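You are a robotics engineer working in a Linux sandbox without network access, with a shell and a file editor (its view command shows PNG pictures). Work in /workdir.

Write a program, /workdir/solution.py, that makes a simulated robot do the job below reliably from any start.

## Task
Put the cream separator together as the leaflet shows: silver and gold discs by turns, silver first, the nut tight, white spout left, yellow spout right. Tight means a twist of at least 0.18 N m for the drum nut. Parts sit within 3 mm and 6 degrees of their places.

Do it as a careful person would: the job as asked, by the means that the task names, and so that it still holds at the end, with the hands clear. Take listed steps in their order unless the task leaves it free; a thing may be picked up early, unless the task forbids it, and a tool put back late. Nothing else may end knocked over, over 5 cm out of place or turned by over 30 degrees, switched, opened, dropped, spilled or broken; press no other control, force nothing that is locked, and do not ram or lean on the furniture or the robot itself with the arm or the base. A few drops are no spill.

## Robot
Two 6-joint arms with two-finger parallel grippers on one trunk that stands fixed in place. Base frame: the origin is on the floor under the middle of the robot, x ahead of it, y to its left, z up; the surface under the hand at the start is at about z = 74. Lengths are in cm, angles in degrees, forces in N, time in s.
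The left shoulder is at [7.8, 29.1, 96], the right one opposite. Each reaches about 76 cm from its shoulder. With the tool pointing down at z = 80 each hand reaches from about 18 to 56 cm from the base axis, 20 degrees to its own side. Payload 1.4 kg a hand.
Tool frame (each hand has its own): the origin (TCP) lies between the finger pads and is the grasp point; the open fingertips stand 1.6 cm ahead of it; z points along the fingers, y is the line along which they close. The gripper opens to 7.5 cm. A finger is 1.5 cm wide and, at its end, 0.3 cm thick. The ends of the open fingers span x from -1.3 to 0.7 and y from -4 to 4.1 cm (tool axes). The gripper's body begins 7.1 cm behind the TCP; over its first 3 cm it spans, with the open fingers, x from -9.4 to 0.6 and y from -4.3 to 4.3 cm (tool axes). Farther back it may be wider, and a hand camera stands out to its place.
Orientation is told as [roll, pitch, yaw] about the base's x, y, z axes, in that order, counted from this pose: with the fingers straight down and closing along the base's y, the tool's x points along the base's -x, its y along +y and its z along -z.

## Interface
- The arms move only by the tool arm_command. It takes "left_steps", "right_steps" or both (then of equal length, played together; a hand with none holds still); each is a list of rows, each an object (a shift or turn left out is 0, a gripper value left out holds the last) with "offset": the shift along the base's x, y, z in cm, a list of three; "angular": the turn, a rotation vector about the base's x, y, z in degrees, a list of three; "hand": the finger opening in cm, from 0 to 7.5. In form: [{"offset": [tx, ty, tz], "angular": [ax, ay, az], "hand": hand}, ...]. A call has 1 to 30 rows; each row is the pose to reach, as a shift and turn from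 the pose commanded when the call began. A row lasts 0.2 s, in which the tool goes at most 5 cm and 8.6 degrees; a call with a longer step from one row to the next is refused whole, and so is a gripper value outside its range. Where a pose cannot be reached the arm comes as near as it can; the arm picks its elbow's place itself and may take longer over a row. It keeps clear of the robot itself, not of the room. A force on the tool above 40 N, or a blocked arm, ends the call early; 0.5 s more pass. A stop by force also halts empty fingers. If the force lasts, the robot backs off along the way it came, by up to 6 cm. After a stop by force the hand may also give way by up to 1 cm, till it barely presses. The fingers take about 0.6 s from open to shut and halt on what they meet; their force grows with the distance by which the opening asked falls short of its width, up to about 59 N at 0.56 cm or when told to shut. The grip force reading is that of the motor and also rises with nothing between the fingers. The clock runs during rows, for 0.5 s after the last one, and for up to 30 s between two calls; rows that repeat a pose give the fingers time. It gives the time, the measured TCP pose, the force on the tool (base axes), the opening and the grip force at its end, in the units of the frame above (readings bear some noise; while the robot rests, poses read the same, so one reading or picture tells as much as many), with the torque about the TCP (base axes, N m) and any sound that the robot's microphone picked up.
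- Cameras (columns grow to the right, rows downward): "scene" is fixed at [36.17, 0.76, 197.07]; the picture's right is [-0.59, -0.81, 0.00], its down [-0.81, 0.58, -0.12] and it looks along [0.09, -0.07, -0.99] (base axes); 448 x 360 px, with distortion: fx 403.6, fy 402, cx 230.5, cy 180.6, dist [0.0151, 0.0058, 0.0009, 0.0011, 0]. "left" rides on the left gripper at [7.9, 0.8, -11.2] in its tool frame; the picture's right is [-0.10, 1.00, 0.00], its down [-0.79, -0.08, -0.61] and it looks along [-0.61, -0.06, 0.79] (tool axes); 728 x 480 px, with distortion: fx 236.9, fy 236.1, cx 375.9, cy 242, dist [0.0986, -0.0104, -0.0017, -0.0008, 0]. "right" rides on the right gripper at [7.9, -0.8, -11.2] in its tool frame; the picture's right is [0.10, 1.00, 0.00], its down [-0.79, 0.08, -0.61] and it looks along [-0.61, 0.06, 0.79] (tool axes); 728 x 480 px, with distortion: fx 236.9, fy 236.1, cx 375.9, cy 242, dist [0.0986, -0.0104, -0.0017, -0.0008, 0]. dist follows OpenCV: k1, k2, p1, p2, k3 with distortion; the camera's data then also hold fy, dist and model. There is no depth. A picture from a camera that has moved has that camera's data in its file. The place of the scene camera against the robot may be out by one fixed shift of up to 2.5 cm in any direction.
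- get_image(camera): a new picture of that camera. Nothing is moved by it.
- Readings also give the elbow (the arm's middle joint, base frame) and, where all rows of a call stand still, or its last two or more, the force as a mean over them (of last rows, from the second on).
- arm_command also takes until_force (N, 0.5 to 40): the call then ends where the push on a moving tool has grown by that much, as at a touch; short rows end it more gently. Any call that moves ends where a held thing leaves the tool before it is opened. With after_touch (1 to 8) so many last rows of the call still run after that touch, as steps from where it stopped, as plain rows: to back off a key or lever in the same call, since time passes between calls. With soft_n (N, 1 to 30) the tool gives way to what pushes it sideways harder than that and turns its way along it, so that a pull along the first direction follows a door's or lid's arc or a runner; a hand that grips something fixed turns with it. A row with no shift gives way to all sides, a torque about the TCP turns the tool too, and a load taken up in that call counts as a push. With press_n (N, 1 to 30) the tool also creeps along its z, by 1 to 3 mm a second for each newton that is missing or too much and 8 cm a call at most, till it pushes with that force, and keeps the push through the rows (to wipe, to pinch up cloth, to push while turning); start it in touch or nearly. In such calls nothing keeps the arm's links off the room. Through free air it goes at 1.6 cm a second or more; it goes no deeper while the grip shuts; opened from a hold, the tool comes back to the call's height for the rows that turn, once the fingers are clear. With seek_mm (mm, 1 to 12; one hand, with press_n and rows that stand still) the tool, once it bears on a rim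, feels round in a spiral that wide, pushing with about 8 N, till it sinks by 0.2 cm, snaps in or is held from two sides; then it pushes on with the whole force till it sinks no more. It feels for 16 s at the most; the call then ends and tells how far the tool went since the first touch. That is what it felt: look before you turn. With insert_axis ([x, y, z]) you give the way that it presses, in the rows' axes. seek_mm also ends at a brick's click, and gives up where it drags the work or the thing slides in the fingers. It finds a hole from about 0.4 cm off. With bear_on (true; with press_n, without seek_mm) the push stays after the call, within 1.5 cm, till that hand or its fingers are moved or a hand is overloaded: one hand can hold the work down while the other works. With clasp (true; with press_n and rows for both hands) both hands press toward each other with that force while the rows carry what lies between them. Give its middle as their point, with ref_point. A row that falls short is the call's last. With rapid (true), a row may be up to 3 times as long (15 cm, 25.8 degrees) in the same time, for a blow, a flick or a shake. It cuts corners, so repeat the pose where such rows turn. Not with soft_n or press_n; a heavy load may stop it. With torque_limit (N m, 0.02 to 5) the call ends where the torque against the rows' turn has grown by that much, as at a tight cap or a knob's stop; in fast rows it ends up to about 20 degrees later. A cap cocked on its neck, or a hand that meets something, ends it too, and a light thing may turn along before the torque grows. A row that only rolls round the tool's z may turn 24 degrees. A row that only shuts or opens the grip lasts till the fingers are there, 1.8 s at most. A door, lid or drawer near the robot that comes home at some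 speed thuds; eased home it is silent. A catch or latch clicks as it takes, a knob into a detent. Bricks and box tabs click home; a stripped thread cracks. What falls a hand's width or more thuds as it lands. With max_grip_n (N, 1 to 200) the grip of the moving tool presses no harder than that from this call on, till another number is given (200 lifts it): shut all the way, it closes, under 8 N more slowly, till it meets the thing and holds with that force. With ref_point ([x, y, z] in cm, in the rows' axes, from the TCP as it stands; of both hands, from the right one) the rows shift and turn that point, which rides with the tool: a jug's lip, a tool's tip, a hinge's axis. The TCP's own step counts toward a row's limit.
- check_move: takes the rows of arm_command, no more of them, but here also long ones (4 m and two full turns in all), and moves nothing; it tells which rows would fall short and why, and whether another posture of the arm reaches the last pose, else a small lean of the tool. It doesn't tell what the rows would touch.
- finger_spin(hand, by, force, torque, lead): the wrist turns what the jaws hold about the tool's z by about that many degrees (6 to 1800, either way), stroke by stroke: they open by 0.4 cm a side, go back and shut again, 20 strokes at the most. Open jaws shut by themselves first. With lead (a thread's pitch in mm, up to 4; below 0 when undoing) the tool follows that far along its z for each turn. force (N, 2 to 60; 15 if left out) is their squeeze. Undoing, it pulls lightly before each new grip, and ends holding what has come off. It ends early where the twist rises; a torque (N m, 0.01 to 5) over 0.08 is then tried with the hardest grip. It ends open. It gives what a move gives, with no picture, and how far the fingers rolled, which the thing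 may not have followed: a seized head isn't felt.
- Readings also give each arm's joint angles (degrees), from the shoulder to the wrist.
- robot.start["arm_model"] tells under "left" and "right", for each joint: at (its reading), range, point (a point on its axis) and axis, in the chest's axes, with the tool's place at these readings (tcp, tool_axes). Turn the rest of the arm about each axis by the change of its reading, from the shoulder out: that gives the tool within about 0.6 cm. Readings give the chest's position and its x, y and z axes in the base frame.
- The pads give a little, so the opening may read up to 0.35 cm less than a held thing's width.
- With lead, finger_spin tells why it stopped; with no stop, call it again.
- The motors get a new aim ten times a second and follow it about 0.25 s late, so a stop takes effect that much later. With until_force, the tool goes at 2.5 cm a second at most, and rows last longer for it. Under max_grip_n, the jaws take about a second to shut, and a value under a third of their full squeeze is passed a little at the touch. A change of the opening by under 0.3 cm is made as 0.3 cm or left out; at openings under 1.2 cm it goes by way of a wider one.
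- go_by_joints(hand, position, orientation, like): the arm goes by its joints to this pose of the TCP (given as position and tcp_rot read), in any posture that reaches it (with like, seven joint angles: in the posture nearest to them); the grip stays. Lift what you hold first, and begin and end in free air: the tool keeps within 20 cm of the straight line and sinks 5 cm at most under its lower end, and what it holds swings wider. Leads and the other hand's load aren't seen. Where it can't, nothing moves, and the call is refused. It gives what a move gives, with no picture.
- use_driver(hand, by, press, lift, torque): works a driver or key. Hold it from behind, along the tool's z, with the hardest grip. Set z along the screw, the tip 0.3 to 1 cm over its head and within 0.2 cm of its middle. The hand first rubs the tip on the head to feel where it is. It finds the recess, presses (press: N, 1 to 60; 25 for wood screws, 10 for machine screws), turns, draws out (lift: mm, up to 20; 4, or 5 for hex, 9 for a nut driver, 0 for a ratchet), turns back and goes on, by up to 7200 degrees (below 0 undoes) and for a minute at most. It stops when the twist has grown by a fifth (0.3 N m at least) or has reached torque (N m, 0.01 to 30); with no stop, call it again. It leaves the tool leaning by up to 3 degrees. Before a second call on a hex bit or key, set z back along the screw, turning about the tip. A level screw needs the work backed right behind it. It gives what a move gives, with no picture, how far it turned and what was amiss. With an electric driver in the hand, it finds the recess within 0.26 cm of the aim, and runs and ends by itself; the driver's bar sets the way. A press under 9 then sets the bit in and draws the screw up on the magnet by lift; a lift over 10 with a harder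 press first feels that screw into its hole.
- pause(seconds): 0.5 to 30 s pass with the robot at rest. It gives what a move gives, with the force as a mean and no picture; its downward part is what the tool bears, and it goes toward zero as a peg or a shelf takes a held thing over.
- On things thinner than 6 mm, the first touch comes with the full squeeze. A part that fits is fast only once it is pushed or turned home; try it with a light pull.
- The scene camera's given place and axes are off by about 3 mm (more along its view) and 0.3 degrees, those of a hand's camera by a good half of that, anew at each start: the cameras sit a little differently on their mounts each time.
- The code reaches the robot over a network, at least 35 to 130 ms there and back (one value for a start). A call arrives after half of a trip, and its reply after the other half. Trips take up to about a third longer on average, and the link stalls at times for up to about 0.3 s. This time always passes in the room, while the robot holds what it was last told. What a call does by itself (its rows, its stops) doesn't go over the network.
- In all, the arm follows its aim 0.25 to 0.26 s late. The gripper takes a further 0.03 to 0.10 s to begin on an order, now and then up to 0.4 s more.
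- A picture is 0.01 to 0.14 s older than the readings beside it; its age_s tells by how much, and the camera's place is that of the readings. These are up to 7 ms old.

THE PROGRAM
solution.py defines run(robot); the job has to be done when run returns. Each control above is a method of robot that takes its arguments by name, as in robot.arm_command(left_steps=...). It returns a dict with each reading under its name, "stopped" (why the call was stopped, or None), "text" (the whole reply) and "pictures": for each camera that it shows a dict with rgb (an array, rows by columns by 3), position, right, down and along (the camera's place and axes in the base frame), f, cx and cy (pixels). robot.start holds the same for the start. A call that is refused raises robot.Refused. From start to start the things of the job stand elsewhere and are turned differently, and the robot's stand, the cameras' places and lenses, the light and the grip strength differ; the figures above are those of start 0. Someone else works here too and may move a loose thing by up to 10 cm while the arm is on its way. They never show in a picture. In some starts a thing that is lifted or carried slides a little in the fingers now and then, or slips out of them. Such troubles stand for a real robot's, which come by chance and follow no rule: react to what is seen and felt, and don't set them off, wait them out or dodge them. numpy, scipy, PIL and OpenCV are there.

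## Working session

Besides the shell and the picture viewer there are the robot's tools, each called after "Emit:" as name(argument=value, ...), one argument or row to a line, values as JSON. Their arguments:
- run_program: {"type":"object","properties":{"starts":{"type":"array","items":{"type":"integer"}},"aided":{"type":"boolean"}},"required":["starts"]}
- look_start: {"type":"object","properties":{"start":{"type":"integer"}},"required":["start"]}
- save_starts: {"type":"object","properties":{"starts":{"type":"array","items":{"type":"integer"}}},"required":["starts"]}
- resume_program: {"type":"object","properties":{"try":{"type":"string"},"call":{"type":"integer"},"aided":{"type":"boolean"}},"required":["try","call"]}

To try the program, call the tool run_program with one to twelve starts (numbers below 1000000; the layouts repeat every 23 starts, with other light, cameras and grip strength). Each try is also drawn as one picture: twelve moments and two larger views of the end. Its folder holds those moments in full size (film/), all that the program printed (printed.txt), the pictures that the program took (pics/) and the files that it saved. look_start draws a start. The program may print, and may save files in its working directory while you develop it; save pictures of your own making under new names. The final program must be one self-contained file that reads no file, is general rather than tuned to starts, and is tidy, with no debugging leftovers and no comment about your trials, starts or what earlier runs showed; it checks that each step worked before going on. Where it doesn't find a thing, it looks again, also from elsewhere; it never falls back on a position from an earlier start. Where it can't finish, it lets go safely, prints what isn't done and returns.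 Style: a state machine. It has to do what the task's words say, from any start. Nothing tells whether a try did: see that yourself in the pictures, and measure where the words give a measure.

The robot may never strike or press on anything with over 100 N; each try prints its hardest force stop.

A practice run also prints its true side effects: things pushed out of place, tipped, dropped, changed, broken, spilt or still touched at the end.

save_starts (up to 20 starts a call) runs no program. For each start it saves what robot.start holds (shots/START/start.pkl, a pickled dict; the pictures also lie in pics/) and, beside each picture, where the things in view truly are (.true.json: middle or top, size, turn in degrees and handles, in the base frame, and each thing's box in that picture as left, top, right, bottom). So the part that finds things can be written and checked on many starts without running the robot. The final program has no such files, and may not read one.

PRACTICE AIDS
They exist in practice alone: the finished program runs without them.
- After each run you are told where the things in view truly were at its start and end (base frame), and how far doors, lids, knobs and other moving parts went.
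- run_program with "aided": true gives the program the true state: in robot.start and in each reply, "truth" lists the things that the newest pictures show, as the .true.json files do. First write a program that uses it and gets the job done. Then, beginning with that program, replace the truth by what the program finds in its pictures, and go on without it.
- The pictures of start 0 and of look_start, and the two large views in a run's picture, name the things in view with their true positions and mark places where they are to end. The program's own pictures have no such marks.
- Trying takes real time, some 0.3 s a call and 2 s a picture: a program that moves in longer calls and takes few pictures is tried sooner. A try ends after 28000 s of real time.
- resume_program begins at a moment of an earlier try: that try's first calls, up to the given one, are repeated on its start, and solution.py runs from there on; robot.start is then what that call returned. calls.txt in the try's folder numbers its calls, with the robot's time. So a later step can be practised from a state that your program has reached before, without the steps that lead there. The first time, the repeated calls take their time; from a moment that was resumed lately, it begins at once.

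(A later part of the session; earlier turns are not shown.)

```bash
cd /workdir; cat src/10_vision.py
```

```text
# ---------------------------------------------------------------- pictures and edge fitting

# Outline of the left hand in its own picture, shut and wide open; the right hand is its mirror image.
FINGER_OUTLINES = np.array([
    [[[375, 209], [380, 225], [385, 330], [313, 330], [317, 300], [365, 238]],
     [[314, 214], [320, 228], [319, 360], [207, 328], [215, 313], [288, 243]]],
    [[[378, 209], [372, 222], [372, 330], [445, 330], [432, 287], [388, 237]],
     [[441, 203], [438, 215], [449, 330], [577, 330], [540, 292], [470, 238]]]], float)
PALM_OUTLINE = np.array([[205, 318], [585, 305], [585, 480], [205, 480]], float)


class View:
    """One picture with its lens and the pose of its camera (x right, y down, z along)."""

    def __init__(self, picture, hand=None, opening=None):
        self.rgb = np.ascontiguousarray(picture["rgb"])
        self.focal = np.array([picture["f"], picture.get("fy", picture["f"])], float)
        self.centre = np.array([picture["cx"], picture["cy"]], float)
        self.dist = np.array(picture.get("dist", np.zeros(5)), float)
        self.pose = Pose(picture["position"], squared_up([picture["right"], picture["down"], picture["along"]]))
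        self.size = np.array(self.rgb.shape[1::-1])
        self.white = max(float(np.percentile(self.rgb[::4, ::4, 1], 90)), 100.0)
        r, g, b = cv2.split(cv2.GaussianBlur(self.rgb.astype(np.float32), (0, 0), 0.5) / self.white)
        self.tone = cv2.merge([(r + g + b) / 3, 0.9 * (r - g), 0.7 * ((r + g) / 2 - b)])
        self.free = np.ones(self.rgb.shape[:2], np.uint8)
        if hand:
            for outline in [f[0] + opening / 7.5 * (f[1] - f[0]) for f in FINGER_OUTLINES] + [PALM_OUTLINE]:
                outline = outline if hand == "left" else outline * [-1, 1] + [2 * self.centre[0], 0]
                cv2.fillPoly(self.free, [np.round(outline).astype(np.int32)], 0)
            self.free = cv2.erode(self.free, np.ones((9, 9), np.uint8))
        self.free[:3], self.free[-3:], self.free[:, :3], self.free[:, -3:] = 0, 0, 0, 0
        self.likenesses = {}

    @cached_property
    def hues(self):
        """Logarithms of red to green, of blue to green and of the brightness."""
        r, g, b = cv2.split(cv2.GaussianBlur(self.rgb.astype(np.float32), (0, 0), 1.0) + 4)
        return np.log(r / g), np.log(b / g), np.log((r + g + b) / 3 / self.white)

    @cached_property
    def grain(self):
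        """At each pixel, the doubled direction of the edge there; its length tells how clear the edge is."""
        gx, gy = (cv2.Sobel(self.tone, cv2.CV_32F, *d, scale=1.5 / 8) for d in ((1, 0), (0, 1)))
        xx, xy, yy = (gx * gx).sum(2), (gx * gy).sum(2), (gy * gy).sum(2)
        energy = xx + yy + (0.07 * (self.tone[..., 0] + 0.2)) ** 2
        return cv2.GaussianBlur(np.dstack([xx - yy, 2 * xy]) / energy[..., None], (0, 0), 0.8)

    def likeness(self, colour):
        """How well each pixel keeps within a colour's three ranges of hues, from 0 to 1."""
        if colour not in self.likenesses:
            out = 1.0
            for hue, (low, high), soft in zip(self.hues, colour, (0.08, 0.12, 0.3)):
                out = out * np.clip(0.5 + np.minimum(hue - low, high - hue) / (2 * soft), 0, 1)
            self.likenesses[colour] = out.astype(np.float32)
        return self.likenesses[colour]

    def project(self, points):
        """Pixels of points in the base frame; what lies outside the lens's field gets a far pixel."""
        c = (points - self.pose.p) @ self.pose.R
        depth = np.maximum(c[..., 2], 1e-3)
        x, y = c[..., 0] / depth, c[..., 1] / depth
        r2 = np.minimum(x * x + y * y, 4.0)
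        k1, k2, p1, p2, k3 = self.dist
        k = 1 + r2 * (k1 + r2 * (k2 + r2 * k3))
        uv = np.stack([x * k + 2 * p1 * x * y + p2 * (r2 + 2 * x * x),
                       y * k + 2 * p2 * x * y + p1 * (r2 + 2 * y * y)], -1)
        return np.where(r2[..., None] < 4.0, uv * self.focal + self.centre, -1e3)

    def sees(self, pixels):
        i = np.clip(np.round(pixels).astype(int), 0, self.size - 1)
        return self.free[i[..., 1], i[..., 0]] > 0

    def pixel_size(self, point):
        """About how many centimetres a pixel spans at that point."""
        return max((point - self.pose.p) @ self.pose.axis, 4.0) / self.focal[0]

    @staticmethod
    def lookup(image, pixels):
        """Bilinear values of an image at an array of pixels of any shape."""
        flat = pixels.reshape(-1, 2)
        padded = np.zeros((len(flat) // 512 * 512 + 512, 2), np.float32)
        padded[:len(flat)] = flat
        out = cv2.remap(image, padded.reshape(-1, 512, 2), None, cv2.INTER_LINEAR, borderMode=cv2.BORDER_REPLICATE)
        return out.reshape(len(padded), -1)[:len(flat)].reshape(pixels.shape[:-1] + image.shape[2:])

    def share(self, colour, points):
        """The mean likeness to a colour over the last axis of some points, and the part of them in sight."""
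        pixels = self.project(points)
        seen = self.sees(pixels)
        return (self.lookup(self.likeness(colour), pixels) * seen).sum(-1) / (seen.sum(-1) + 1e-6), seen.mean(-1)

    def edge_peaks(self, pixels, normals, reach):
        """For each point: the offsets of the edges along its normal, and how telling each is (0 to 1)."""
        s = np.arange(-reach - 1.5, reach + 1.6, 0.5)
        line = pixels[:, None] + s[:, None] * normals[:, None]
        side = 1.2 * normals[:, None, ::-1] * [1, -1]
        tone = sum(self.lookup(self.tone, line + k * side) for k in (-1, 0, 1)) / 3
        step = np.linalg.norm(tone[:, 3:] - tone[:, :-3], axis=2)
        clear = self.sees(line)
        a, b, c = step[:, :-2], step[:, 1:-1], step[:, 2:]
        peak = (b > a) & (b >= c) & clear[:, 4:-1] & clear[:, 1:-4]
        offsets = (s[4:-1] + s[1:-4]) / 2 + 0.25 * (a - c) / np.minimum(a - 2 * b + c, -1e-6) * peak
        faint = 0.06 * ((tone[:, 4:-1, 0] + tone[:, 1:-4, 0]) / 2 + 0.2)
        return offsets, peak * b * b / (b * b + faint * faint)

    def edge_score(self, points, tangents, weights):
        """How well edges through the points, along the tangents, fit the picture; sums over the last axis."""
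        pixels = self.project(points)
        t = self.project(points + 0.02 * tangents) - pixels
        t /= np.linalg.norm(t, axis=-1, keepdims=True) + 1e-9
        facing = np.stack([t[..., 1] ** 2 - t[..., 0] ** 2, -2 * t[..., 0] * t[..., 1]], -1)
        weights = weights * self.sees(pixels)
        return (weights * (self.lookup(self.grain, pixels) * facing).sum(-1)).sum(-1), weights.sum(-1)


class Shape:
    """A body of revolution, by a closed profile of (radius, height, weight of the edge at that corner).

    Lines (start, end, weight) and rods (start, end, radius, weight) are what tells its turn about its axis."""

    def __init__(self, profile, colour=None, lines=(), rods=(), period=360.0):
        self.profile = np.array(profile, float)
        self.colour, self.period = colour, period
        self.lines = [(np.array(a, float), np.array(b, float), w) for a, b, w in lines]
        self.rods = [(np.array(a, float), np.array(b, float), r, w) for a, b, r, w in rods]
        self.radius, self.height = self.profile[:, :2].max(0)
        self.middle = UP * self.height / 2
        self.extent = max([np.hypot(self.radius, self.height / 2)] + [np.linalg.norm(b - self.middle) + r for _, b, r, _ in self.rods])

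    def skin(self, count):
        """Points spread evenly over the surface."""
        corners = self.profile[:, :2]
        areas = np.linalg.norm(np.diff(corners, axis=0), axis=1) * (corners[1:, 0] + corners[:-1, 0])
        edges = np.r_[0, np.cumsum(areas)] / areas.sum()
        r, z = (np.interp((np.arange(count) + 0.5) / count, edges, c) for c in corners.T)
        a = 2.39996 * np.arange(count)
        return np.c_[r * np.cos(a), r * np.sin(a), z]

    @cached_property
    def landmarks(self):
        """A few points that span the body."""
        return np.vstack([self.skin(14)] + [rod[:2] for rod in self.rods])

    @cached_property
    def balls(self):
        """Centres and radii of small balls that stand for the body when it is carried."""
        out = [np.c_[self.skin(160), np.zeros(160)]]
        out += [np.c_[np.linspace(a, b, 6), np.full(6, r)] for a, b, r, _ in self.rods]
        return np.vstack(out)

    @cached_property
    def distance_map(self):
        solid = np.zeros((int(20 * (self.height + 4)), int(20 * (self.radius + 2))), np.uint8)
        cv2.fillPoly(solid, [np.round(20 * (self.profile[:, :2] + [0, 2])).astype(np.int32)], 1)
        return (cv2.distanceTransform(1 - solid, cv2.DIST_L2, 5) - cv2.distanceTransform(solid, cv2.DIST_L2, 5)) / 20

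    def distance(self, points):
        """Signed distance of points in the body's frame from its surface."""
        place = np.stack([np.hypot(points[..., 0], points[..., 1]), points[..., 2] + 2], -1)
        inside = np.clip(place, 0, [self.radius + 1.9, self.height + 3.9])
        out = View.lookup(self.distance_map, 20 * inside) + 0.8 * np.linalg.norm(place - inside, axis=-1)
        for a, b, r, _ in self.rods:
            u = np.clip((points - a) @ (b - a) / ((b - a) @ (b - a)), 0, 1)
            out = np.minimum(out, np.linalg.norm(points - a - u[..., None] * (b - a), axis=-1) - r)
        return out

    def hides(self, eye, points):
        """Which points lie behind the body as seen from the eye (all in the body's frame)."""
        (r0, z0), (r1, z1) = self.profile[:, :2].T, np.roll(self.profile[:, :2], -1, 0).T
        z1 = np.where(abs(z1 - z0) < 1e-3, z0 + 1e-3, z1)
        d = unit(eye - points)
        slope = (r1 - r0) / (z1 - z0)
        r = r0 + slope * (points[:, 2:] - z0)
        dr = slope * d[:, 2:]
        a = (d[:, :2] ** 2).sum(1)[:, None] - dr * dr
        b = (d[:, :2] * points[:, :2]).sum(1)[:, None] - r * dr
        c = (points[:, :2] ** 2).sum(1)[:, None] - r * r
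        det = b * b - a * c
        root = np.sqrt(np.maximum(det, 0))
        far = np.linalg.norm(eye - points, axis=1)[:, None]
        hidden = np.zeros(len(points), bool)
        for sign in (-1, 1):
            t = (-b + sign * root) / np.where(abs(a) < 1e-9, 1e-9, a)
            u = (points[:, 2:] + t * d[:, 2:] - z0) / (z1 - z0)
            hidden |= ((det > 0) & (t > 0.08) & (t < far) & (u >= 0) & (u <= 1)).any(1)
        return hidden

    @staticmethod
    def stroke(a, b, weight, spacing, place=-1.0):
        n = int(np.clip(np.linalg.norm(b - a) / spacing, 2, 40))
        u = (np.arange(n)[:, None] + 0.5) / n
        return np.c_[a + u * (b - a), np.tile(np.r_[unit(b - a), weight], (n, 1)), place + u]

    def round_edges(self, eye, spacing):
        found = []
        far, bearing = np.hypot(eye[0], eye[1]), np.arctan2(eye[1], eye[0])
        for i, (r, z, weight) in enumerate(self.profile):
            if weight > 0:
                n = int(np.clip(2 * np.pi * r / spacing, 12, 140))
                a = bearing + (np.arange(n) + 0.5) * 2 * np.pi / n
                c, s, one = np.cos(a), np.sin(a), np.ones(n)
                found.append(np.c_[r * c, r * s, z * one, -s, c, 0 * one, weight * one, i * one])
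            r1, z1 = self.profile[(i + 1) % len(self.profile), :2]
            grazing = (r - (r1 - r) / (z1 - z) * (z - eye[2])) / (far + 1e-6) if z1 - z > 0.35 else 1.0
            if abs(grazing) < 0.97:
                for a in np.degrees(bearing + np.array([-1, 1]) * np.arccos(grazing)):
                    found.append(self.stroke(r * level(a) + z * UP, r1 * level(a) + z1 * UP, 1.0, spacing, i))
        return found

    def straight_edges(self, eye, spacing):
        found = [self.stroke(a, b, weight, spacing) for a, b, weight in self.lines]
        for a, b, r, weight in self.rods:
            side = r * unit(np.cross(b - a, eye - a))
            found += [self.stroke(a + k * side, b + k * side, weight, spacing) for k in (-1, 1) if weight]
        return found

    def outline(self, eye, spacing, round_edges=True, straight_edges=False):
        """Points, tangents, weights and profile places of the edges that show from the eye."""
        found = np.vstack([np.zeros((0, 8))] + (self.round_edges(eye, spacing) if round_edges else [])
                          + (self.straight_edges(eye, spacing) if straight_edges else []))
        found = found[~self.hides(eye, found[:, :3] + 0.01 * unit(found[:, :3] * [1, 1, 0] + 1e-9))]
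        return found[:, :3], found[:, 3:6], found[:, 6], found[:, 7]


class Trace:
    """A body's expected edges in one view, and the picture's edges near them."""

    def __init__(self, view, shape, pose, reach, hiders=(), turned=False):
        spacing = 4.0 * view.pixel_size(pose(shape.middle))
        local, tangents, weights, places = shape.outline(pose.inverse()(view.pose.p), spacing, True, turned)
        points = pose(local)
        pixels = view.project(points)
        along = view.project(pose(local + 0.02 * tangents)) - pixels
        keep = view.sees(pixels) & (np.linalg.norm(along, axis=1) > 0.016 / spacing)
        for other, other_pose in hiders:
            back = other_pose.inverse()
            keep[keep] = ~other.hides(back(view.pose.p), back(points[keep]))
        self.shown = weights[keep].sum() / (weights.sum() + 1e-9)
        self.points, self.pixels, self.weights, self.places = points[keep], pixels[keep], weights[keep], places[keep]
        normals = unit(along[keep])[:, ::-1] * [1, -1]
        moved = view.project(self.points[:, None] + 0.01 * np.eye(3)) - self.pixels[:, None]
        self.slope = np.einsum("nij,nj->ni", moved, normals) / 0.01
        self.offsets, self.telling = view.edge_peaks(self.pixels, normals, reach)

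    def jacobian(self, about):
        """Pixels along each normal per shift of the body and per turn of it about a point."""
        return np.c_[self.slope, np.cross(self.points - about, self.slope)]

    def pull(self, shift, blur):
        """Where the nearby edges draw each point, and how firmly."""
        w = self.telling * np.exp(-0.5 * ((self.offsets - shift[:, None]) / blur) ** 2)
        total = w.sum(1)
        return (w * self.offsets).sum(1) / (total + 1e-9), self.weights * total / (total + 0.25)

    def hits(self):
        """The weight of the expected edges that the picture shows."""
        return float(self.weights @ (self.telling * np.exp(-0.5 * (self.offsets / 0.8) ** 2)).max(1, initial=0))


def spread(across, up, lean, turn_=0.1):
    """Covariance of a pose from how far it may be off: level and upright (cm), lean and turn (degrees)."""
    return np.diag(np.r_[across, across, up, np.radians([lean, lean, turn_])] ** 2)


def levered(doubt, lever):
    """The covariance of a pose at the end of a lever from the point to which a covariance refers."""
    slope = np.block([[np.eye(3), np.cross(lever, np.eye(3))], [np.zeros((3, 3)), np.eye(3)]])
    return slope @ doubt @ slope.T


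BLURS = (2, 1.3, 0.9, 0.8)
WIDE_BLURS = (8, 5, 3.5, 2.5, 1.8, 1.3, 0.9, 0.8)


class Fit:
    """A rigid group of bodies [(shape, pose in the group)], moved from a guess onto a picture's edges."""

    def __init__(self, view, group, guess, doubt, hiders=(), turned=False, blurs=BLURS, expected=None):
        self.view, self.group, self.hiders, self.turned, self.pose = view, group, list(hiders), turned, guess
        expected = expected or guess
        prior = np.linalg.inv(doubt)
        for blur in blurs:
            traces = self.trace(2.5 * blur + 0.5)
            slopes = [t.jacobian(self.pose.p) for t in traces]
            off = np.r_[self.pose.p - expected.p, turn_vector(self.pose.R @ expected.R.T)]
            trust = 1 / blur ** 2 / (1 + sum(t.weights.sum() for t in traces) / 150)
            step = np.zeros(6)
            for _ in range(4):
                self.information, pull = np.zeros((6, 6)), -prior @ off
                for t, J in zip(traces, slopes):
                    aim, w = t.pull(J @ step, blur)
                    self.information += trust * J.T @ (J * w[:, None])
                    pull += trust * J.T @ (w * aim)
                step = np.linalg.solve(self.information + prior, pull)
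            self.pose = Pose(self.pose.p + step[:3], turn(step[3:]) @ self.pose.R)
        self.doubt = np.linalg.inv(self.information + prior)
        self.traces = self.trace(2.0)
        self.weight = sum(t.weights.sum() for t in self.traces)
        self.match = sum(t.hits() for t in self.traces) / (self.weight + 5.0)
        self.shown = self.traces[0].shown

    def trace(self, reach):
        bodies = [(shape, self.pose * place) for shape, place in self.group]
        return [Trace(self.view, *body, reach, self.hiders + [b for b in bodies if b is not body], self.turned)
                for body in bodies]


def best_fit(view, shape, guesses, doubt, hiders, blurs=BLURS, expected=None):
    """The best of a body's fits from some guesses; the first has a small lead."""
    fits = [Fit(view, [(shape, Pose())], guess, doubt, hiders, True, blurs, expected) for guess in guesses]
    return max(fits, key=lambda fit: fit.match + 0.02 * (fit is fits[0]))


def turned_about(shape, pose):
    """A pose, and the same turned a little either way if that shows on the body."""
    return [pose] + [pose * Pose(R=spin(angle)) for angle in (-7, -3.5, 3.5, 7) if shape.lines]


def align(view, shape, pose, reach, depth, hiders=()):
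    """The pose shifted across the line of sight and along it to where the edges fit best, and that score."""
    sight = unit(pose(shape.middle) - view.pose.p)
    size = view.pixel_size(pose(shape.middle))
    across = unit(np.cross(sight, view.pose.R[:, 1]))
    s = np.arange(-np.ceil(reach / size / 1.3), np.ceil(reach / size / 1.3) + 1) * size * 1.3
    shifts = (s[:, None, None] * across + s[None, :, None] * np.cross(sight, across)).reshape(-1, 3)
    shifts = shifts[np.linalg.norm(shifts, axis=1) < reach + size]
    stride = 1.5 * size * np.linalg.norm(pose.p - view.pose.p) / max(shape.radius, shape.height / 2)
    spacing = max(5 * size, 0.12 * shape.radius)
    local, tangents, weights, _ = shape.outline(pose.inverse()(view.pose.p), spacing)
    points, keep = pose(local), np.ones(len(local), bool)
    for other, other_pose in hiders:
        keep &= ~other.hides(other_pose.inverse()(view.pose.p), other_pose.inverse()(points))
    points, tangents, weights = points[keep], tangents[keep] @ pose.R.T, weights[keep]
    t = view.project(points + 0.02 * tangents) - view.project(points)
    t /= np.linalg.norm(t, axis=1, keepdims=True) + 1e-9
    facing = np.c_[t[:, 1] ** 2 - t[:, 0] ** 2, -2 * t[:, 0] * t[:, 1]]
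    best = (-1.0, np.zeros(3))
    for along in stride * np.arange(-np.round(depth / stride), np.round(depth / stride) + 1):
        moves = shifts + along * sight
        pixels = view.project(points + moves[:, None])
        w = weights * view.sees(pixels)
        score = (w * (view.lookup(view.grain, pixels) * facing).sum(2)).sum(1) / (w.sum(1) + 0.2 * weights.sum() + 1)
        best = max(best, (score.max(), moves[score.argmax()]), key=lambda b: b[0])
    return pose.shifted(best[1]), best[0]


def turn_scores(view, shape, pose, turns, hiders=()):
    """Evidence in one picture for each of some turns (degrees) of a body about its own axis."""
    scores = []
    for angle in turns:
        turned = pose * Pose(R=spin(angle))
        local, tangents, weights, _ = shape.outline(turned.inverse()(view.pose.p), 0.3, False, True)
        points = turned(local)
        for other, other_pose in hiders:
            weights = weights * ~other.hides(other_pose.inverse()(view.pose.p), other_pose.inverse()(points))
        total, weight = view.edge_score(points, tangents @ turned.R.T, weights)
        scores.append(total - 0.15 * weight)
    return np.array(scores)


def colour_peaks(view, shape, rest, area, count):
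    """The places in an area (x and y limits) where a body resting as given would best cover its colour."""
    step = float(np.clip(0.2 * shape.radius, 0.4, 0.9))
    x, y = np.meshgrid(np.arange(*area[0], step), np.arange(*area[1], step))
    places = np.stack([x, y, 0 * x], -1)
    middles = places + rest(shape.middle)
    near = view.sees(view.project(middles)) & (np.linalg.norm(middles - view.pose.p, axis=2) < 32 + 4 * shape.radius)
    score = np.zeros(x.shape, np.float32)
    score[near], seen = view.share(shape.colour, places[near][:, None] + rest(0.9 * (shape.skin(36) - shape.middle) + shape.middle))
    near[near] = (score[near] > 0.3) & (seen > 0.55)
    score[~near] = 0
    skin = rest(shape.skin(36)) - rest(shape.middle)
    sight = unit(middles[near] - view.pose.p)[:, None]
    flat = skin - (skin * sight).sum(2, keepdims=True) * sight
    across = unit(np.cross(sight, UP))
    a = np.radians(np.arange(0, 360, 30))[:, None]
    ways = np.cos(a) * across + np.sin(a) * np.cross(sight, across)
    halo = ways * (np.einsum("nkj,nmj->nkm", ways, flat).max(2, keepdims=True) * 1.1 + 0.6)
    score[near] -= 0.6 * view.share(shape.colour, middles[near][:, None] + halo)[0]
    window = np.ones((2 * int(0.8 * shape.radius / step) + 1,) * 2, np.uint8)
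    score += 1e-5 * np.random.default_rng(0).random(score.shape).astype(np.float32)
    peaks = np.argwhere((score == cv2.dilate(score, window)) & (score > 0.2))
    return [rest.shifted(places[i, j]) for i, j in sorted(peaks, key=lambda p: -score[p[0], p[1]])[:count]]
```

```bash
cd /workdir; cat src/40_survey.py src/50_plan.py
```

```text
# ---------------------------------------------------------------- finding the parts, and calibrating the arms on them

class Thing:
    """A part and where it is believed to be."""

    def __init__(self, kind, pose):
        self.kind, self.shape, self.pose = kind, SHAPES[kind], pose
        self.sightings = []

    @property
    def body(self):
        return self.shape, self.pose

    def overlaps(self, shape, pose):
        """Whether another body would stand in the same place."""
        return np.linalg.norm((pose(shape.middle) - self.pose(self.shape.middle))[:2]) < 0.8 * (shape.radius + self.shape.radius)


class Sighting:
    """A part's pose as one picture shows it, kept in the camera's frame."""

    def __init__(self, kind, fit):
        self.kind, self.view = kind, fit.view
        self.local = fit.view.pose.inverse() * fit.pose
        axes = np.kron(np.eye(2), fit.view.pose.R)
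        self.information = axes.T @ fit.information @ axes
        self.worth = (fit.match - 0.35) * np.sqrt(fit.weight)

    @property
    def pose(self):
        return self.view.pose * self.local


def hiders_of(view, pose, things):
    """The bodies that may stand between the camera and a place."""
    sight = pose.p - view.pose.p
    near = []
    for thing in things:
        to = thing.pose(thing.shape.middle) - view.pose.p
        nearest = to - sight * np.clip(to @ sight / (sight @ sight), 0, 1)
        if np.linalg.norm(nearest) < thing.shape.radius + thing.shape.height / 2 + 5:
            near.append(thing.body)
    return near


def convincing(fit, shape, least=0.45, beyond_doubt=1.0):
    colour = fit.view.share(shape.colour, fit.pose(shape.skin(60)))[0]
    return fit.match > least and fit.weight > 12 and fit.shown > 0.4 and (colour > 0.3 or fit.match > beyond_doubt)


def detect(view, kind, known, rough=False, rests=None, area=WORK_AREA):
    """Sightings of one kind of part in a picture, apart from the places of known things."""
    shape, found = SHAPES[kind], []
    for rest in rests or [Pose(UP * REST[kind])]:
        peaks = colour_peaks(view, shape, rest, area, 40)
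        peaks = [p for p in peaks if not any(t.overlaps(shape, p) for t in known)]
        for guess in peaks[:COUNTS[kind] + (2 if rough else 6)]:
            hiders = hiders_of(view, guess, known)
            guess, score = align(view, shape, guess, 0.7 + 0.15 * shape.radius, 2.5 if rough else 1.0, hiders)
            if score < 0.1:
                continue
            fits = [Fit(view, [(shape, Pose())], guess, spread(1.5, 1.5, 6), hiders, blurs=blurs)
                    for blurs in (BLURS, WIDE_BLURS[1:])]
            fit = max(fits, key=lambda f: f.match)
            if convincing(fit, shape) and abs(fit.pose.p[2] - rest.p[2]) < (3.5 if rough else 1.5):
                found.append(Sighting(kind, fit))
    return found


def gather(sightings, known=(), reach=4.0):
    """Groups sightings into things; of those that claim one place or exceed their number, the best seen stay."""
    groups = []
    for s in sorted(sightings, key=lambda s: -s.worth):
        near = [t for t in groups if t.kind == s.kind and np.linalg.norm(t.pose.p - s.pose.p) < reach]
        if not near:
            near = [Thing(s.kind, s.pose)]
            groups += near
        if all(other.view is not s.view for other in near[0].sightings):
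            near[0].sightings.append(s)
    things = list(known)
    for t in sorted(groups, key=lambda t: -sum(s.worth for s in t.sightings)):
        if sum(o.kind == t.kind for o in things) < COUNTS[t.kind] and not any(o.overlaps(*t.body) for o in things):
            things.append(t)
    return things[len(known):]


# How far each may be off: the joints' zeros, their flex, the arm's base, and the camera's place and turn on the hand.
ARM_DOUBT = np.r_[np.radians([0.4, 0.7, 0.9, 3, 1.5, 2]), np.radians([1e-3, 0.1, 0.15, 0.4, 1e-3, 1e-3]), [1.5] * 3,
                  [0.03] * 3, np.radians([0.2] * 3)]
TIP_DOUBT = 0.5
VIEW_DOUBT = np.r_[[0.06] * 3, np.radians([0.12] * 3)]


def error_slopes(arm, q, of_camera):
    """The true pose of the camera or of the tool, and its shift and turn per error of the arm."""
    tool, points, axes = arm.true_chain(q)
    pose = tool * arm.mount if of_camera else tool
    by_joint = np.vstack([np.cross(axes, pose.p - points).T, axes.T])
    return pose, np.hstack([by_joint, by_joint * arm.weight_torques(q), np.eye(6)[:, :3], of_camera * np.kron(np.eye(2), tool.R)])


def calibrate(arms, views, things, rounds=6):
    """Finds the arms' errors and the things' poses with which all sightings agree."""
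    n = len(ARM_DOUBT)
    first_view, first_thing = n * len(arms), n * len(arms) + 6 * len(views)
    columns_of = {arm: n * i + np.arange(n) for i, arm in enumerate(arms)}
    columns_of |= {item: first_view + 6 * i + np.arange(6) for i, item in enumerate(views + things)}
    prior = np.r_[np.tile(ARM_DOUBT, len(arms)), np.tile(VIEW_DOUBT, len(views)), np.full(6 * len(things), 10)] ** -2.0
    x, mounts = np.zeros(len(prior)), {arm: arm.mount for arm in arms}
    for arm in arms:
        x[columns_of[arm][:15]] = np.r_[arm.offsets, arm.flex, arm.shift]

    def add(columns, slope, weight, miss):
        H[np.ix_(columns, columns)] += slope.T @ weight @ slope
        pull[columns] -= slope.T @ weight @ miss

    for step in range(rounds + 1):
        H, pull, slopes = np.diag(prior), -prior * x, {}
        for arm in arms:
            arm.offsets, arm.flex, arm.shift, shift, twist = np.split(x[columns_of[arm]], [6, 12, 15, 18])
            arm.mount = Pose(mounts[arm].p + shift, turn(twist) @ mounts[arm].R)
            usual = np.mean([view.q for view in views if view.arm is arm], 0)
            tool, slope = error_slopes(arm, usual, False)
            add(columns_of[arm], slope[:3], np.eye(3) / TIP_DOUBT ** 2, tool.p - arm.chain(usual)[0].p)
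        for view in views:
            camera, slope = error_slopes(view.arm, view.q, True)
            own = x[columns_of[view]]
            view.pose, slopes[view] = Pose(camera.p + own[:3], turn(own[3:]) @ camera.R), np.hstack([slope, np.eye(6)])
        if step == rounds:
            return
        for thing in things:
            off = np.r_[0, 0, thing.pose.p[2] - REST[thing.kind], cross(UP, thing.pose.axis)]
            strange = (off[2] / 0.15) ** 2 + (off[3:] @ off[3:]) / np.radians(1.5) ** 2
            firm = np.r_[0, 0, 0.06 ** -2, [np.radians(0.5) ** -2] * 3] / (1 + strange * step / 3) ** 2
            add(columns_of[thing], np.eye(6), np.diag(firm), off)
            for s in thing.sightings:
                seen, axes = s.pose, np.kron(np.eye(2), s.view.pose.R)
                weight = axes @ s.information @ axes.T
                miss = np.r_[thing.pose.p - seen.p, cross(seen.axis, thing.pose.axis)]
                lever = np.block([[np.eye(3), np.cross(seen.p - s.view.pose.p, np.eye(3))], [np.zeros((3, 3)), np.eye(3)]])
                add(np.r_[columns_of[s.view.arm], columns_of[s.view], columns_of[thing]], np.hstack([-lever @ slopes[s.view], np.eye(6)]),
                    weight / (1 + miss @ weight @ miss / (12 if step else 3000)), miss)
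        change = np.linalg.solve(H, pull)
        x[:first_thing] += change[:first_thing]
        for thing in things:
            d = change[columns_of[thing]]
            thing.pose = Pose(thing.pose.p + d[:3], turn(d[3:]) @ thing.pose.R)


def refit(view, thing, others, doubt, reach=0.0, turned=False):
    """A known thing fitted anew in a picture, or None where the picture doesn't show it."""
    middle = thing.pose(thing.shape.middle)
    if view.share(thing.shape.colour, thing.pose(thing.shape.skin(30)))[1] < 0.4:
        return None
    hiders = hiders_of(view, thing.pose, [t for t in others if t is not thing])
    guess = align(view, thing.shape, thing.pose, reach, reach, hiders)[0] if reach else thing.pose
    if turned:
        fit = best_fit(view, thing.shape, turned_about(thing.shape, guess), doubt, hiders)
    else:
        fit = Fit(view, [(thing.shape, Pose())], guess, doubt, hiders)
    return fit if convincing(fit, thing.shape, 0.4, 0.6) and np.linalg.norm(middle - view.pose.p) < 32 + 4 * thing.shape.radius else None


def refit_held(view, thing, others):
    """A part in the hand fitted anew, or None. It may have swung about the pinch or slid in it."""
    shape, tool, hiders = thing.shape, view.arm.pose, hiders_of(view, thing.pose, others)
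    pinch = tool(0.7 * UP)

    def swung(angle):
        return thing.pose.turned(turn(tool.R[:, 1] * np.radians(angle)), pinch)

    guesses = turned_about(shape, thing.pose) + [swung(angle) for angle in (-8, -4, 4, 8) if shape.extent > 4]
    fit = best_fit(view, shape, guesses, levered(spread(0.12, 0.3, 4, 4), thing.pose.p - pinch), hiders, WIDE_BLURS[3:], thing.pose)
    if fit.match < 0.6:
        guesses = [align(view, shape, swung(angle), 1.5, 0.5, hiders)[0] for angle in (0, -15, 15, -30, 30, -45, 45)]
        slid = best_fit(view, shape, guesses, spread(0.4, 0.4, 10, 10), hiders, WIDE_BLURS[1:])
        fit = slid if slid.match > fit.match + 0.08 else fit
    return fit if convincing(fit, shape, 0.42, 0.6) else None


def resting_poses(kind):
    """The ways in which a part that was moved may rest."""
    return [Pose(UP * height) for height in sorted({REST[kind], TRAY if kind in HOLDERS else REST[kind]})]


def fuse(fits):
    """The pose on which the fits in several pictures agree."""
    first = fits[0].pose
    weights = [np.linalg.inv(fit.doubt + spread(0.1, 0.1, 0.2, 0.2)) for fit in fits]
    offs = [np.r_[fit.pose.p - first.p, turn_vector(fit.pose.R @ first.R.T)] for fit in fits]
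    step = np.linalg.solve(sum(weights), sum(w @ off for w, off in zip(weights, offs)))
    return Pose(first.p + step[:3], turn(step[3:]) @ first.R)


def find_turn(views, thing, others):
    """Turns a thing about its axis to where its spout, crank or marks show. Returns how clear that is."""
    turns = np.arange(0, thing.shape.period, 3.0)
    scores = sum(turn_scores(view, thing.shape, pose, turns, hiders_of(view, pose, [t for t in others if t is not thing]))
                 for view, pose in views)
    best = turns[scores.argmax()]
    thing.pose = thing.pose * Pose(R=spin(best))
    return scores.max() - scores[abs(wrap(turns - best, thing.shape.period)) > 15].max()


def work_out(arms, views):
    """All parts that some pictures show; the arms are calibrated on the way."""
    plain = ("gold", "silver", "neck", "hood", "yellow", "chamber", "float", "plug", "stand")
    sightings = [s for view in views for kind in plain for s in detect(view, kind, (), rough=True)]
    for reach in (4.0, 2.0):
        things = gather(sightings, reach=reach)
        calibrate(arms, views, things)
    things = [t for t in things if len(t.sightings) > 1]
    for kind in SHAPES:
        if sum(t.kind == kind for t in things) < COUNTS[kind]:
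            things += gather([s for view in views for s in detect(view, kind, things)], things, 2.0)
    for _ in range(2):
        for thing in things:
            fits = [refit(view, thing, things, spread(0.5, 0.5, 2)) for view in views]
            thing.sightings = [Sighting(thing.kind, fit) for fit in fits if fit]
        calibrate(arms, views, things, 4)
    for thing in things:
        if thing.shape.lines and thing.sightings:
            find_turn([(s.view, Pose(s.pose.p, thing.pose.R)) for s in thing.sightings], thing, things)
    return [t for t in things if t.sightings]


# ---------------------------------------------------------------- planning grips, ways and viewpoints

BACK_OFF = 6.0      # how far behind a grip the hand stops to look
LIFT = 2.8          # how far a part is lifted straight up
HOVER = 0.8         # how far over the stack a part is lined up
SLACK = 0.12        # how far over its seat a part with play is let go, so that the hand doesn't push it aside
TILTS = range(0, 71, 5)


def gap(balls, bodies, floor=TRAY):
    """The least distance from some balls to the floor, the robot's trunk and shoulders, and some bodies; exact up to 4 cm."""
    x, y, z, r = balls.T
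    trunk = np.hypot(np.maximum(x - 17.2, 0), np.maximum(z - 85.7, 0))
    shoulder = np.hypot(np.maximum(np.hypot(x - 6, abs(y) - 30) - 6, 0), np.maximum(z - 101, 0))
    least = (np.minimum(np.minimum(trunk, shoulder), z - floor) - r).min()
    for shape, pose in bodies:
        near = balls[np.linalg.norm(balls[:, :3] - pose(shape.middle), axis=1) - balls[:, 3] < shape.extent + 4]
        if len(near):
            least = min(least, (shape.distance(pose.inverse()(near[:, :3])) - near[:, 3]).min())
    return least


def backed(tool, distance):
    return tool.shifted(-distance * tool.axis)


def grip_pose(pinch, azimuth, tilt, side):
    """The tool's pose in a part's frame, leaning toward an azimuth, with the wedge of each finger centred on the pinch."""
    t, depth = np.radians(tilt), pinch.level - pinch.tip
    corner = np.array([1.6 * np.sin(t) - 0.55 * np.cos(t), 0, -1.6 * np.cos(t) - 0.55 * np.sin(t)])
    ahead = (1.1 * np.cos(t) - depth * np.tan(t) + (depth - 1.1 * np.sin(t)) * np.tan(np.radians(42) - t)) / 2
    return Pose(R=spin(azimuth)) * Pose([-ahead, side * pinch.offset, pinch.tip] - corner, tool_axes(0, tilt))


def ease(arm, tools, opening, bodies, floor=TRAY, load=None):
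    """How comfortably the arm takes some tool poses: (the least gap, a score), or None if it can't."""
    readings = []
    for tool in tools:
        readings.append(arm.solve(tool))
        if readings[-1] is None:
            return None
    balls = np.vstack([arm.balls(q, opening, False) for q in readings])
    least = gap(balls, bodies, floor)
    room = min(arm.room(q) for q in readings)
    twist = max(abs(np.degrees(q[4]) - 90) + 0.3 * abs(np.degrees(q[5])) for q in readings)
    return least, 4 * min(least, 0.8) + 0.15 * min(room, 10) - 0.02 * twist


def plan_setting(arm, step, hold, axis, bodies):
    """The best turn about the stack's axis for setting a part down that is held so: (score, turn), or None."""
    pinch, options = PINCHES[step.kind], []
    period = SHAPES[step.kind].period
    turns = np.arange(0, 360, 10) if step.turn is None else step.turn + np.arange(0, 360, period)
    for angle in turns:
        tools = [axis * Pose(UP * (step.entry + HOVER), spin(angle)) * hold.inverse(),
                 axis * Pose(UP * (step.seat + step.drop), spin(angle - step.twist)) * hold.inverse()]
        found = ease(arm, tools + [backed(tools[1], 3)], pinch.width + 1.0, bodies, min(TRAY, axis.p[2]))
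        if found and found[0] > 0:
            options.append((found[1], angle))
    return max(options, default=None)


def plan_grip(arm, thing, step, axis, others):
    """The best grip with which a part can be both taken and set down, as the tool's pose in the part's frame, or None."""
    pinch, bodies, options = PINCHES[thing.kind], others + [thing.body], []
    floor = min(TRAY, thing.pose.p[2] - 0.3 * angle_between(UP, thing.pose.axis))
    for tilt, side in itertools.product(TILTS, (-1, 1) if pinch.offset else (1,)):
        takes = []
        for lean in range(-80, 81, 10):
            grip = grip_pose(pinch, arm.outward(thing.pose.p) + lean - thing.pose.yaw, tilt, side)
            tool = thing.pose * grip
            found = ease(arm, [tool.shifted(LIFT * UP), tool, backed(tool, BACK_OFF / 2), backed(tool, BACK_OFF)], pinch.opening, bodies, floor)
            if found and found[0] > 0.05:
                takes.append((found[1] - abs(tilt - 15) / 40, grip))
        takes.sort(key=lambda take: -take[0])
        for score, grip in takes[:1 if step.turn is None else None]:
            setting = plan_setting(arm, step, grip.inverse(), axis, others)
            if setting:
                options.append((score + setting[0], grip))
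    return max(options, key=lambda option: option[0], default=(0, None))[1]


def plan_turning(arms, axis, bodies):
    """The best stroke for screwing the nut down: (arm, tilt, the azimuths from first to last), or None."""
    pinch, options = PINCHES["nut"], []
    for arm, tilt in itertools.product(arms, range(0, 41, 4)):
        def clear(azimuth):
            tools = [axis * Pose(UP * height) * grip_pose(pinch, azimuth, tilt, 1) for height in (NUT_SEAT, NUT_SEAT + 3.5)]
            found = ease(arm, tools, pinch.opening, bodies)
            return bool(found) and found[0] > 0

        for free, azimuths in itertools.groupby(arm.outward(axis.p) - axis.yaw + np.arange(100, -101, -10), clear):
            azimuths = list(azimuths)
            spare = max(len(azimuths) - 13, 0) // 2
            if free and len(azimuths) > 3:
                options.append((10 * min(len(azimuths), 13) - 2.5 * tilt, arm, tilt, azimuths[spare:spare + 13]))
    return max(options, key=lambda option: option[0])[1:] if options else None


def detours():
    """Changes of the joints after the start and before the goal of a way: the shoulder raised, then at random."""
    for first, last in sorted(itertools.product(range(0, 41, 8), repeat=2), key=lambda pair: sum(pair) + max(pair)):
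        yield np.radians([[0, -first, 0, 0, 0, 0], [0, -last, 0, 0, 0, 0]])
    chance = np.random.default_rng(0).normal([0, -20, 0, 0, 0, 0], [15, 15, 25, 25, 8, 8], (150, 2, 6))
    yield from np.radians(chance * np.linspace(0.4, 1.3, 150)[:, None, None])


def plan_way(arm, goal, bodies):
    """Readings that lead to a goal clear of some bodies."""
    ends = np.array([arm.q, goal])
    gaps = [gap(arm.balls(q), bodies) for q in ends]
    low, high = np.minimum(arm.limits[:, 0], ends), np.maximum(arm.limits[:, 1], ends)
    best = (-np.inf, None)
    for detour in detours():
        corners = [arm.q, *np.clip(ends + detour, low, high), goal]
        path = [q for a, b in zip(corners, corners[1:]) for q in arm.steps(a, b, 2.0)]
        spare = np.inf
        for i, q in enumerate(path):
            wanted = min(2.5, gaps[0] - 0.3 + 0.35 * i, gaps[1] - 0.3 + 0.35 * (len(path) - 1 - i))
            spare = min(spare, gap(arm.balls(q), bodies) - wanted)
            if spare < min(best[0], 0):
                break
        if spare > best[0]:
            best = spare, [b for a, b in zip(corners, corners[1:]) if abs(b - a).max() > 0] or [goal]
        if spare >= 0:
            break
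    if best[0] < -1.2:
        raise NoWay(f"no clear way for the {arm.hand} arm")
    return best[1]


def plan_vantage(arm, points, bodies, distance=22.0, swing=0.0, rise=40.0):
    """Readings at which the hand's camera sees some points, from about a given way round and up."""
    middle = np.mean(points, 0)
    grid = np.array(list(itertools.product(range(-45, 46, 15), range(10, 71, 10), (1, 1.2, 1.45), range(-45, 46, 15), range(0, 51, 10))))
    bearing, pitch, far, pan, tilt = grid.T
    a, b = np.radians(arm.outward(middle) + bearing), np.radians(pitch)
    eyes = middle - (far * distance)[:, None] * np.c_[np.cos(a) * np.cos(b), np.sin(a) * np.cos(b), -np.sin(b)]
    axes = Rotation.from_euler("yz", np.c_[-tilt, np.degrees(a) + pan], degrees=True).as_matrix() @ TOOL_DOWN
    pixels = arm.lens.project((points - eyes[:, None]) @ axes @ arm.mount.R)
    score = 8 * arm.lens.sees(pixels).mean(1) - (abs(bearing - swing) + abs(pitch - rise) + 0.4 * abs(pan)) / 30 - 2 * far
    score -= np.linalg.norm(pixels.clip(0, arm.lens.size).mean(1) - [arm.lens.centre[0], 130], axis=1) / 400
    for i in np.argsort(-score)[:2500]:
        q = arm.solve(Pose(eyes[i] - axes[i] @ arm.mount.p, axes[i]))
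        if q is not None and gap(arm.balls(q), bodies) > 3:
            return q
    raise NoWay(f"the {arm.hand} hand finds no place to look from")


class Floor:
    """Where the stand can be: its flange on the bare table, and its crank clear of the parts."""

    ORIGIN, CELL, SIZE = np.array([15.0, -40.0]), 0.5, (140, 150)
    CRANK = np.array([(8.6, 0), (8.6, -3), (8.6, -6.3), (11, -6.3), (13.6, -6.3)])
    PIVOT = 5.6         # a sideways pull at the rim turns the stand about a point this far beyond its axis

    def __init__(self, views, stand):
        self.cells = np.dstack([*(self.ORIGIN[:, None, None] + self.CELL * np.indices(self.SIZE)), np.full(self.SIZE, TABLE + 0.4)])
        tones, back = [], stand.pose.inverse()
        for view in views:
            pixels = view.project(self.cells)
            seen = view.sees(pixels) & (unit(view.pose.p - self.cells)[..., 2] > 0.5)
            seen[seen] = ~stand.shape.hides(back(view.pose.p), back(self.cells[seen]))
            tones.append(np.ma.array(view.lookup(view.tone, pixels)[..., 0], mask=~seen))
        tone = np.ma.median(np.ma.stack(tones), 0).filled(0)
        away = np.linalg.norm(self.cells - stand.pose.p, axis=2)
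        taken = (tone < 0.7 * np.percentile(tone[(away > 8.5) & (away < 13)], 60)) & (away > 8.6)
        taken = cv2.morphologyEx(taken.astype(np.uint8), cv2.MORPH_OPEN, np.ones((4, 4), np.uint8), anchor=(-1, -1))
        self.bare = cv2.distanceTransform(1 - taken, cv2.DIST_L2, 5) * self.CELL - stand.shape.radius
        self.bare[self.cells[..., 0] > max(stand.pose.p[0], 52) + 2] = 0
        demerit = np.hypot(self.cells[..., 0] - 25, self.cells[..., 1] + 9) + 0.8 * np.clip(4 - self.bare, 0, 4)
        self.goal = self.cells.reshape(-1, 3)[np.argmin(demerit + 99 * ((self.bare < 1.2) | (self.cells[..., 0] < 34)))][:2]

    def at(self, image, places):
        return View.lookup(image.astype(np.float32), ((places - self.ORIGIN) / self.CELL)[..., ::-1])

    def room(self, places, yaws):
        """How much the stand has to spare at some places and turns."""
        c, s = np.cos(np.radians(yaws))[..., None], np.sin(np.radians(yaws))[..., None]
        crank = places[..., None, :] + np.stack([c * self.CRANK[:, 0] - s * self.CRANK[:, 1], s * self.CRANK[:, 0] + c * self.CRANK[:, 1]], -1)
        return np.minimum(self.at(self.bare, places) - 0.8, self.at(self.clear, crank).min(-1) - 2.3)

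    def chart(self, bodies):
        """Works out how much swinging leads to the goal from each place and turn, going round some bodies."""
        self.clear = np.min([shape.distance(pose.inverse()(self.cells + 5.6 * UP)) for shape, pose in bodies], 0)
        i, j, k = np.indices((36, 41, 36))
        toll = np.where(self.room(self.goal + np.stack([i - 4, j - 20], -1), 10.0 * k) > 0, 1.0, 6.0)
        self.far = np.full(toll.shape, 999.0)
        self.far[4, 20, 0] = 0
        for _ in range(60):
            for move in itertools.product((-1, 0, 1), repeat=3):
                shift, twist = np.hypot(*move[:2]), 1.2 * abs(move[2])
                self.far = np.minimum(self.far, np.roll(self.far, move, (0, 1, 2)) + toll * (max(shift, twist) + 0.35 * min(shift, twist)))

    def cost(self, places, yaws):
        return map_coordinates(self.far, [*(places - self.goal + (4, 20)).T, yaws / 10], order=1, mode="grid-wrap")

    def strokes(self, pose):
        """Swings by the rim, best first: the azimuth of the grip, and the stand's poses on the way.

        A straight pull at the rim would tip the stand, so each swing draws it only a little toward the grip."""
        turns = np.r_[-52:-12:4, -12:13:1.5, 16:53:4]
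        azimuth, angle, draw = (g.ravel() for g in np.meshgrid(np.arange(0, 360, 10), turns, np.linspace(0, 0.05, 3), indexing="ij"))
        swept = angle[:, None] * np.linspace(0, 1, 13)
        moves = (draw * abs(angle) + 1j * self.PIVOT * np.radians(angle))[:, None] / 12 * np.exp(1j * np.radians(azimuth[:, None] + swept))
        moves[:, 1:], moves[:, 0] = (moves[:, 1:] + moves[:, :-1]) / 2, 0
        places, yaws = pose.p[:2] + np.dstack([moves.real, moves.imag]).cumsum(1), pose.yaw + swept
        room = self.room(places[:, ::2], yaws[:, ::2])
        cost = self.cost(places[:, -1], yaws[:, -1]) + 999 * (room.min(1) < np.minimum(room[:, 0], 0) - 0.05)
        for i in np.argsort(cost)[:np.sum(cost < self.cost(places[:1, 0], yaws[:1, 0])[0] - 0.1)]:
            yield azimuth[i], [Pose([*p, pose.p[2]], spin(yaw)) for p, yaw in zip(places[i], yaws[i])]


def plan_stroke(arms, floor, stand, bodies):
    """The best pull that an arm can make: (arm, grip in the stand's frame, the stand's poses), or None."""
    pinch = PINCHES["stand"]
    for azimuth, poses in floor.strokes(stand.pose):
        options = []
        for arm, side in itertools.product(arms, (-1, 1)):
            lean = azimuth - 90 * side
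            if abs(wrap(lean - arm.outward(stand.pose.p))) > 80:
                continue
            for tilt in range(5, 46, 8):
                grip = grip_pose(pinch, lean - stand.pose.yaw, tilt, side)
                tools = [poses[-1] * grip, poses[0] * grip, poses[6] * grip] + [backed(p * grip, BACK_OFF) for p in (poses[0], poses[-1])]
                found = ease(arm, tools, pinch.opening, bodies)
                if found and found[0] > 1.5 and min(arm.room(arm.solve(tool)) for tool in tools[:3]) > 4:
                    if ease(arm, tools[1:2], pinch.opening, [stand.body])[0] > -0.05:
                        options.append((found[1] - tilt / 15, arm, grip))
        if options:
            return *max(options, key=lambda option: option[0])[1:], poses
    return None
```

```bash
cd /workdir; ls runs | tail -8; cat runs/034*/log.txt | cut -c1-200
```

```text
029_start0
030_start0
031_start0
032_start0
033_start0
033_start1
033_start2
034_start1
844 STATE pick 19 pic 0
844 pick plug right [ 38.91 -24.98  74.87] tilt 35.00 
847   seen plug [ 0.16  0.   -0.08] m 0.66 lean 0.9
851   seen plug [0.11 0.09 0.06] m 0.68 lean 0.4
852   at grip [-0.27 -0.16 -0.15] None
853   width 2.28
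856   in hand [ 0.24  0.06 -0.11] [-0.28  0.99  0.14] m 0.78 w 106 o 2.28
856 STATE carry 19 pic 3
858 STATE line_up 19 pic 3
859   in hand [-0.01  0.    0.01] [-0.   -0.12 -0.04] m 0.83 w 106 o 2.28
859   stack [-0.25  0.13 -0.13] lean 0.8 m 0.81 w 388 [0.05 0.05 0.01]
859   lined [ 0.17 -0.12  0.26] lean 1.15
860 STATE lower 19 pic 4
861   low 26.85 [-0.25 -0.17 26.94] [1.4 1.4 0.9]
862   low 26.41 [-0.24 -0.18 26.55] [1.2 1.  0.6]
863   low 25.96 [ 0.08  0.05 26.15] [1.5 1.5 0.9]
864   low 25.51 [ 0.01  0.1  25.27] [1.3 1.9 2. ]
865   low 25.06 [ 0.01  0.1  25.06] [1.4 2.5 0.3]
866   low 24.62 [ 0.05  0.04 24.66] [1.  1.7 1.9]
867   low 24.17 [-0.07  0.14 24.25] [1.4 1.2 0.1]
867   felt 0.20
867 STATE centre 19 pic 4
868   in hand [-0.1   0.    0.07] [-0.01 -0.51  0.03] m 0.82 w 68 o 2.28
868   stack [-0.45  0.21 -0.01] lean 0.7 m 0.83 w 389 [0.04 0.04 0.01]
868 lowered plug [0.15 0.16 0.08] proud 0.09 lean 0.7 [1.4 1.2 0.1]
870   in hand [-0.01  0.    0.01] [-0.02 -0.05  0.04] m 0.81 w 70 o 2.28
870   stack [-0.34  0.03 -0.08] lean 0.9 m 0.84 w 390 [0.04 0.04 0.01]
870 lowered plug [0.16 0.16 0.14] proud 0.15 lean 0.5 [-0.1 -1.1 -1.9]
872   in hand [-0.02 -0.01  0.02] [ 0.03 -0.03 -0.05] m 0.82 w 70 o 2.28
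872   stack [-0.42  0.11 -0.08] lean 1.0 m 0.85 w 390 [0.04 0.04 0.01]
872 lowered plug [0.18 0.17 0.13] proud 0.14 lean 0.5 [ 0.3  0.1 -0.2]
874   in hand [-0.   -0.    0.01] [ 0.02  0.01 -0.04] m 0.82 w 70 o 2.28
874   stack [-0.44  0.12 -0.08] lean 0.9 m 0.85 w 389 [0.04 0.04 0.01]
874 lowered plug [0.19 0.18 0.18] proud 0.19 lean 0.5 [-0.4 -0.2 -0.8]
874 STATE let_go 19 pic 8
877 STATE check 20 pic 8
878   stack [-0.35  0.22 -0.02] lean 0.7 m 0.83 w 402 [0.06 0.06 0.02]
878 placed plug [-0.    0.04 -0.01] lean 0.4 off 0.0 m 0.77 w 80
880   stack [-0.26  0.07 -0.11] lean 0.6 m 0.81 w 374 [0.06 0.05 0.02]
880 placed plug [ 0.05 -0.01  0.04] lean 0.3 off 0.0 m 0.77 w 89
880 STATE choose 20 pic 10
880 STATE finish 20 pic 10
881 STATE report 20 pic 10
```

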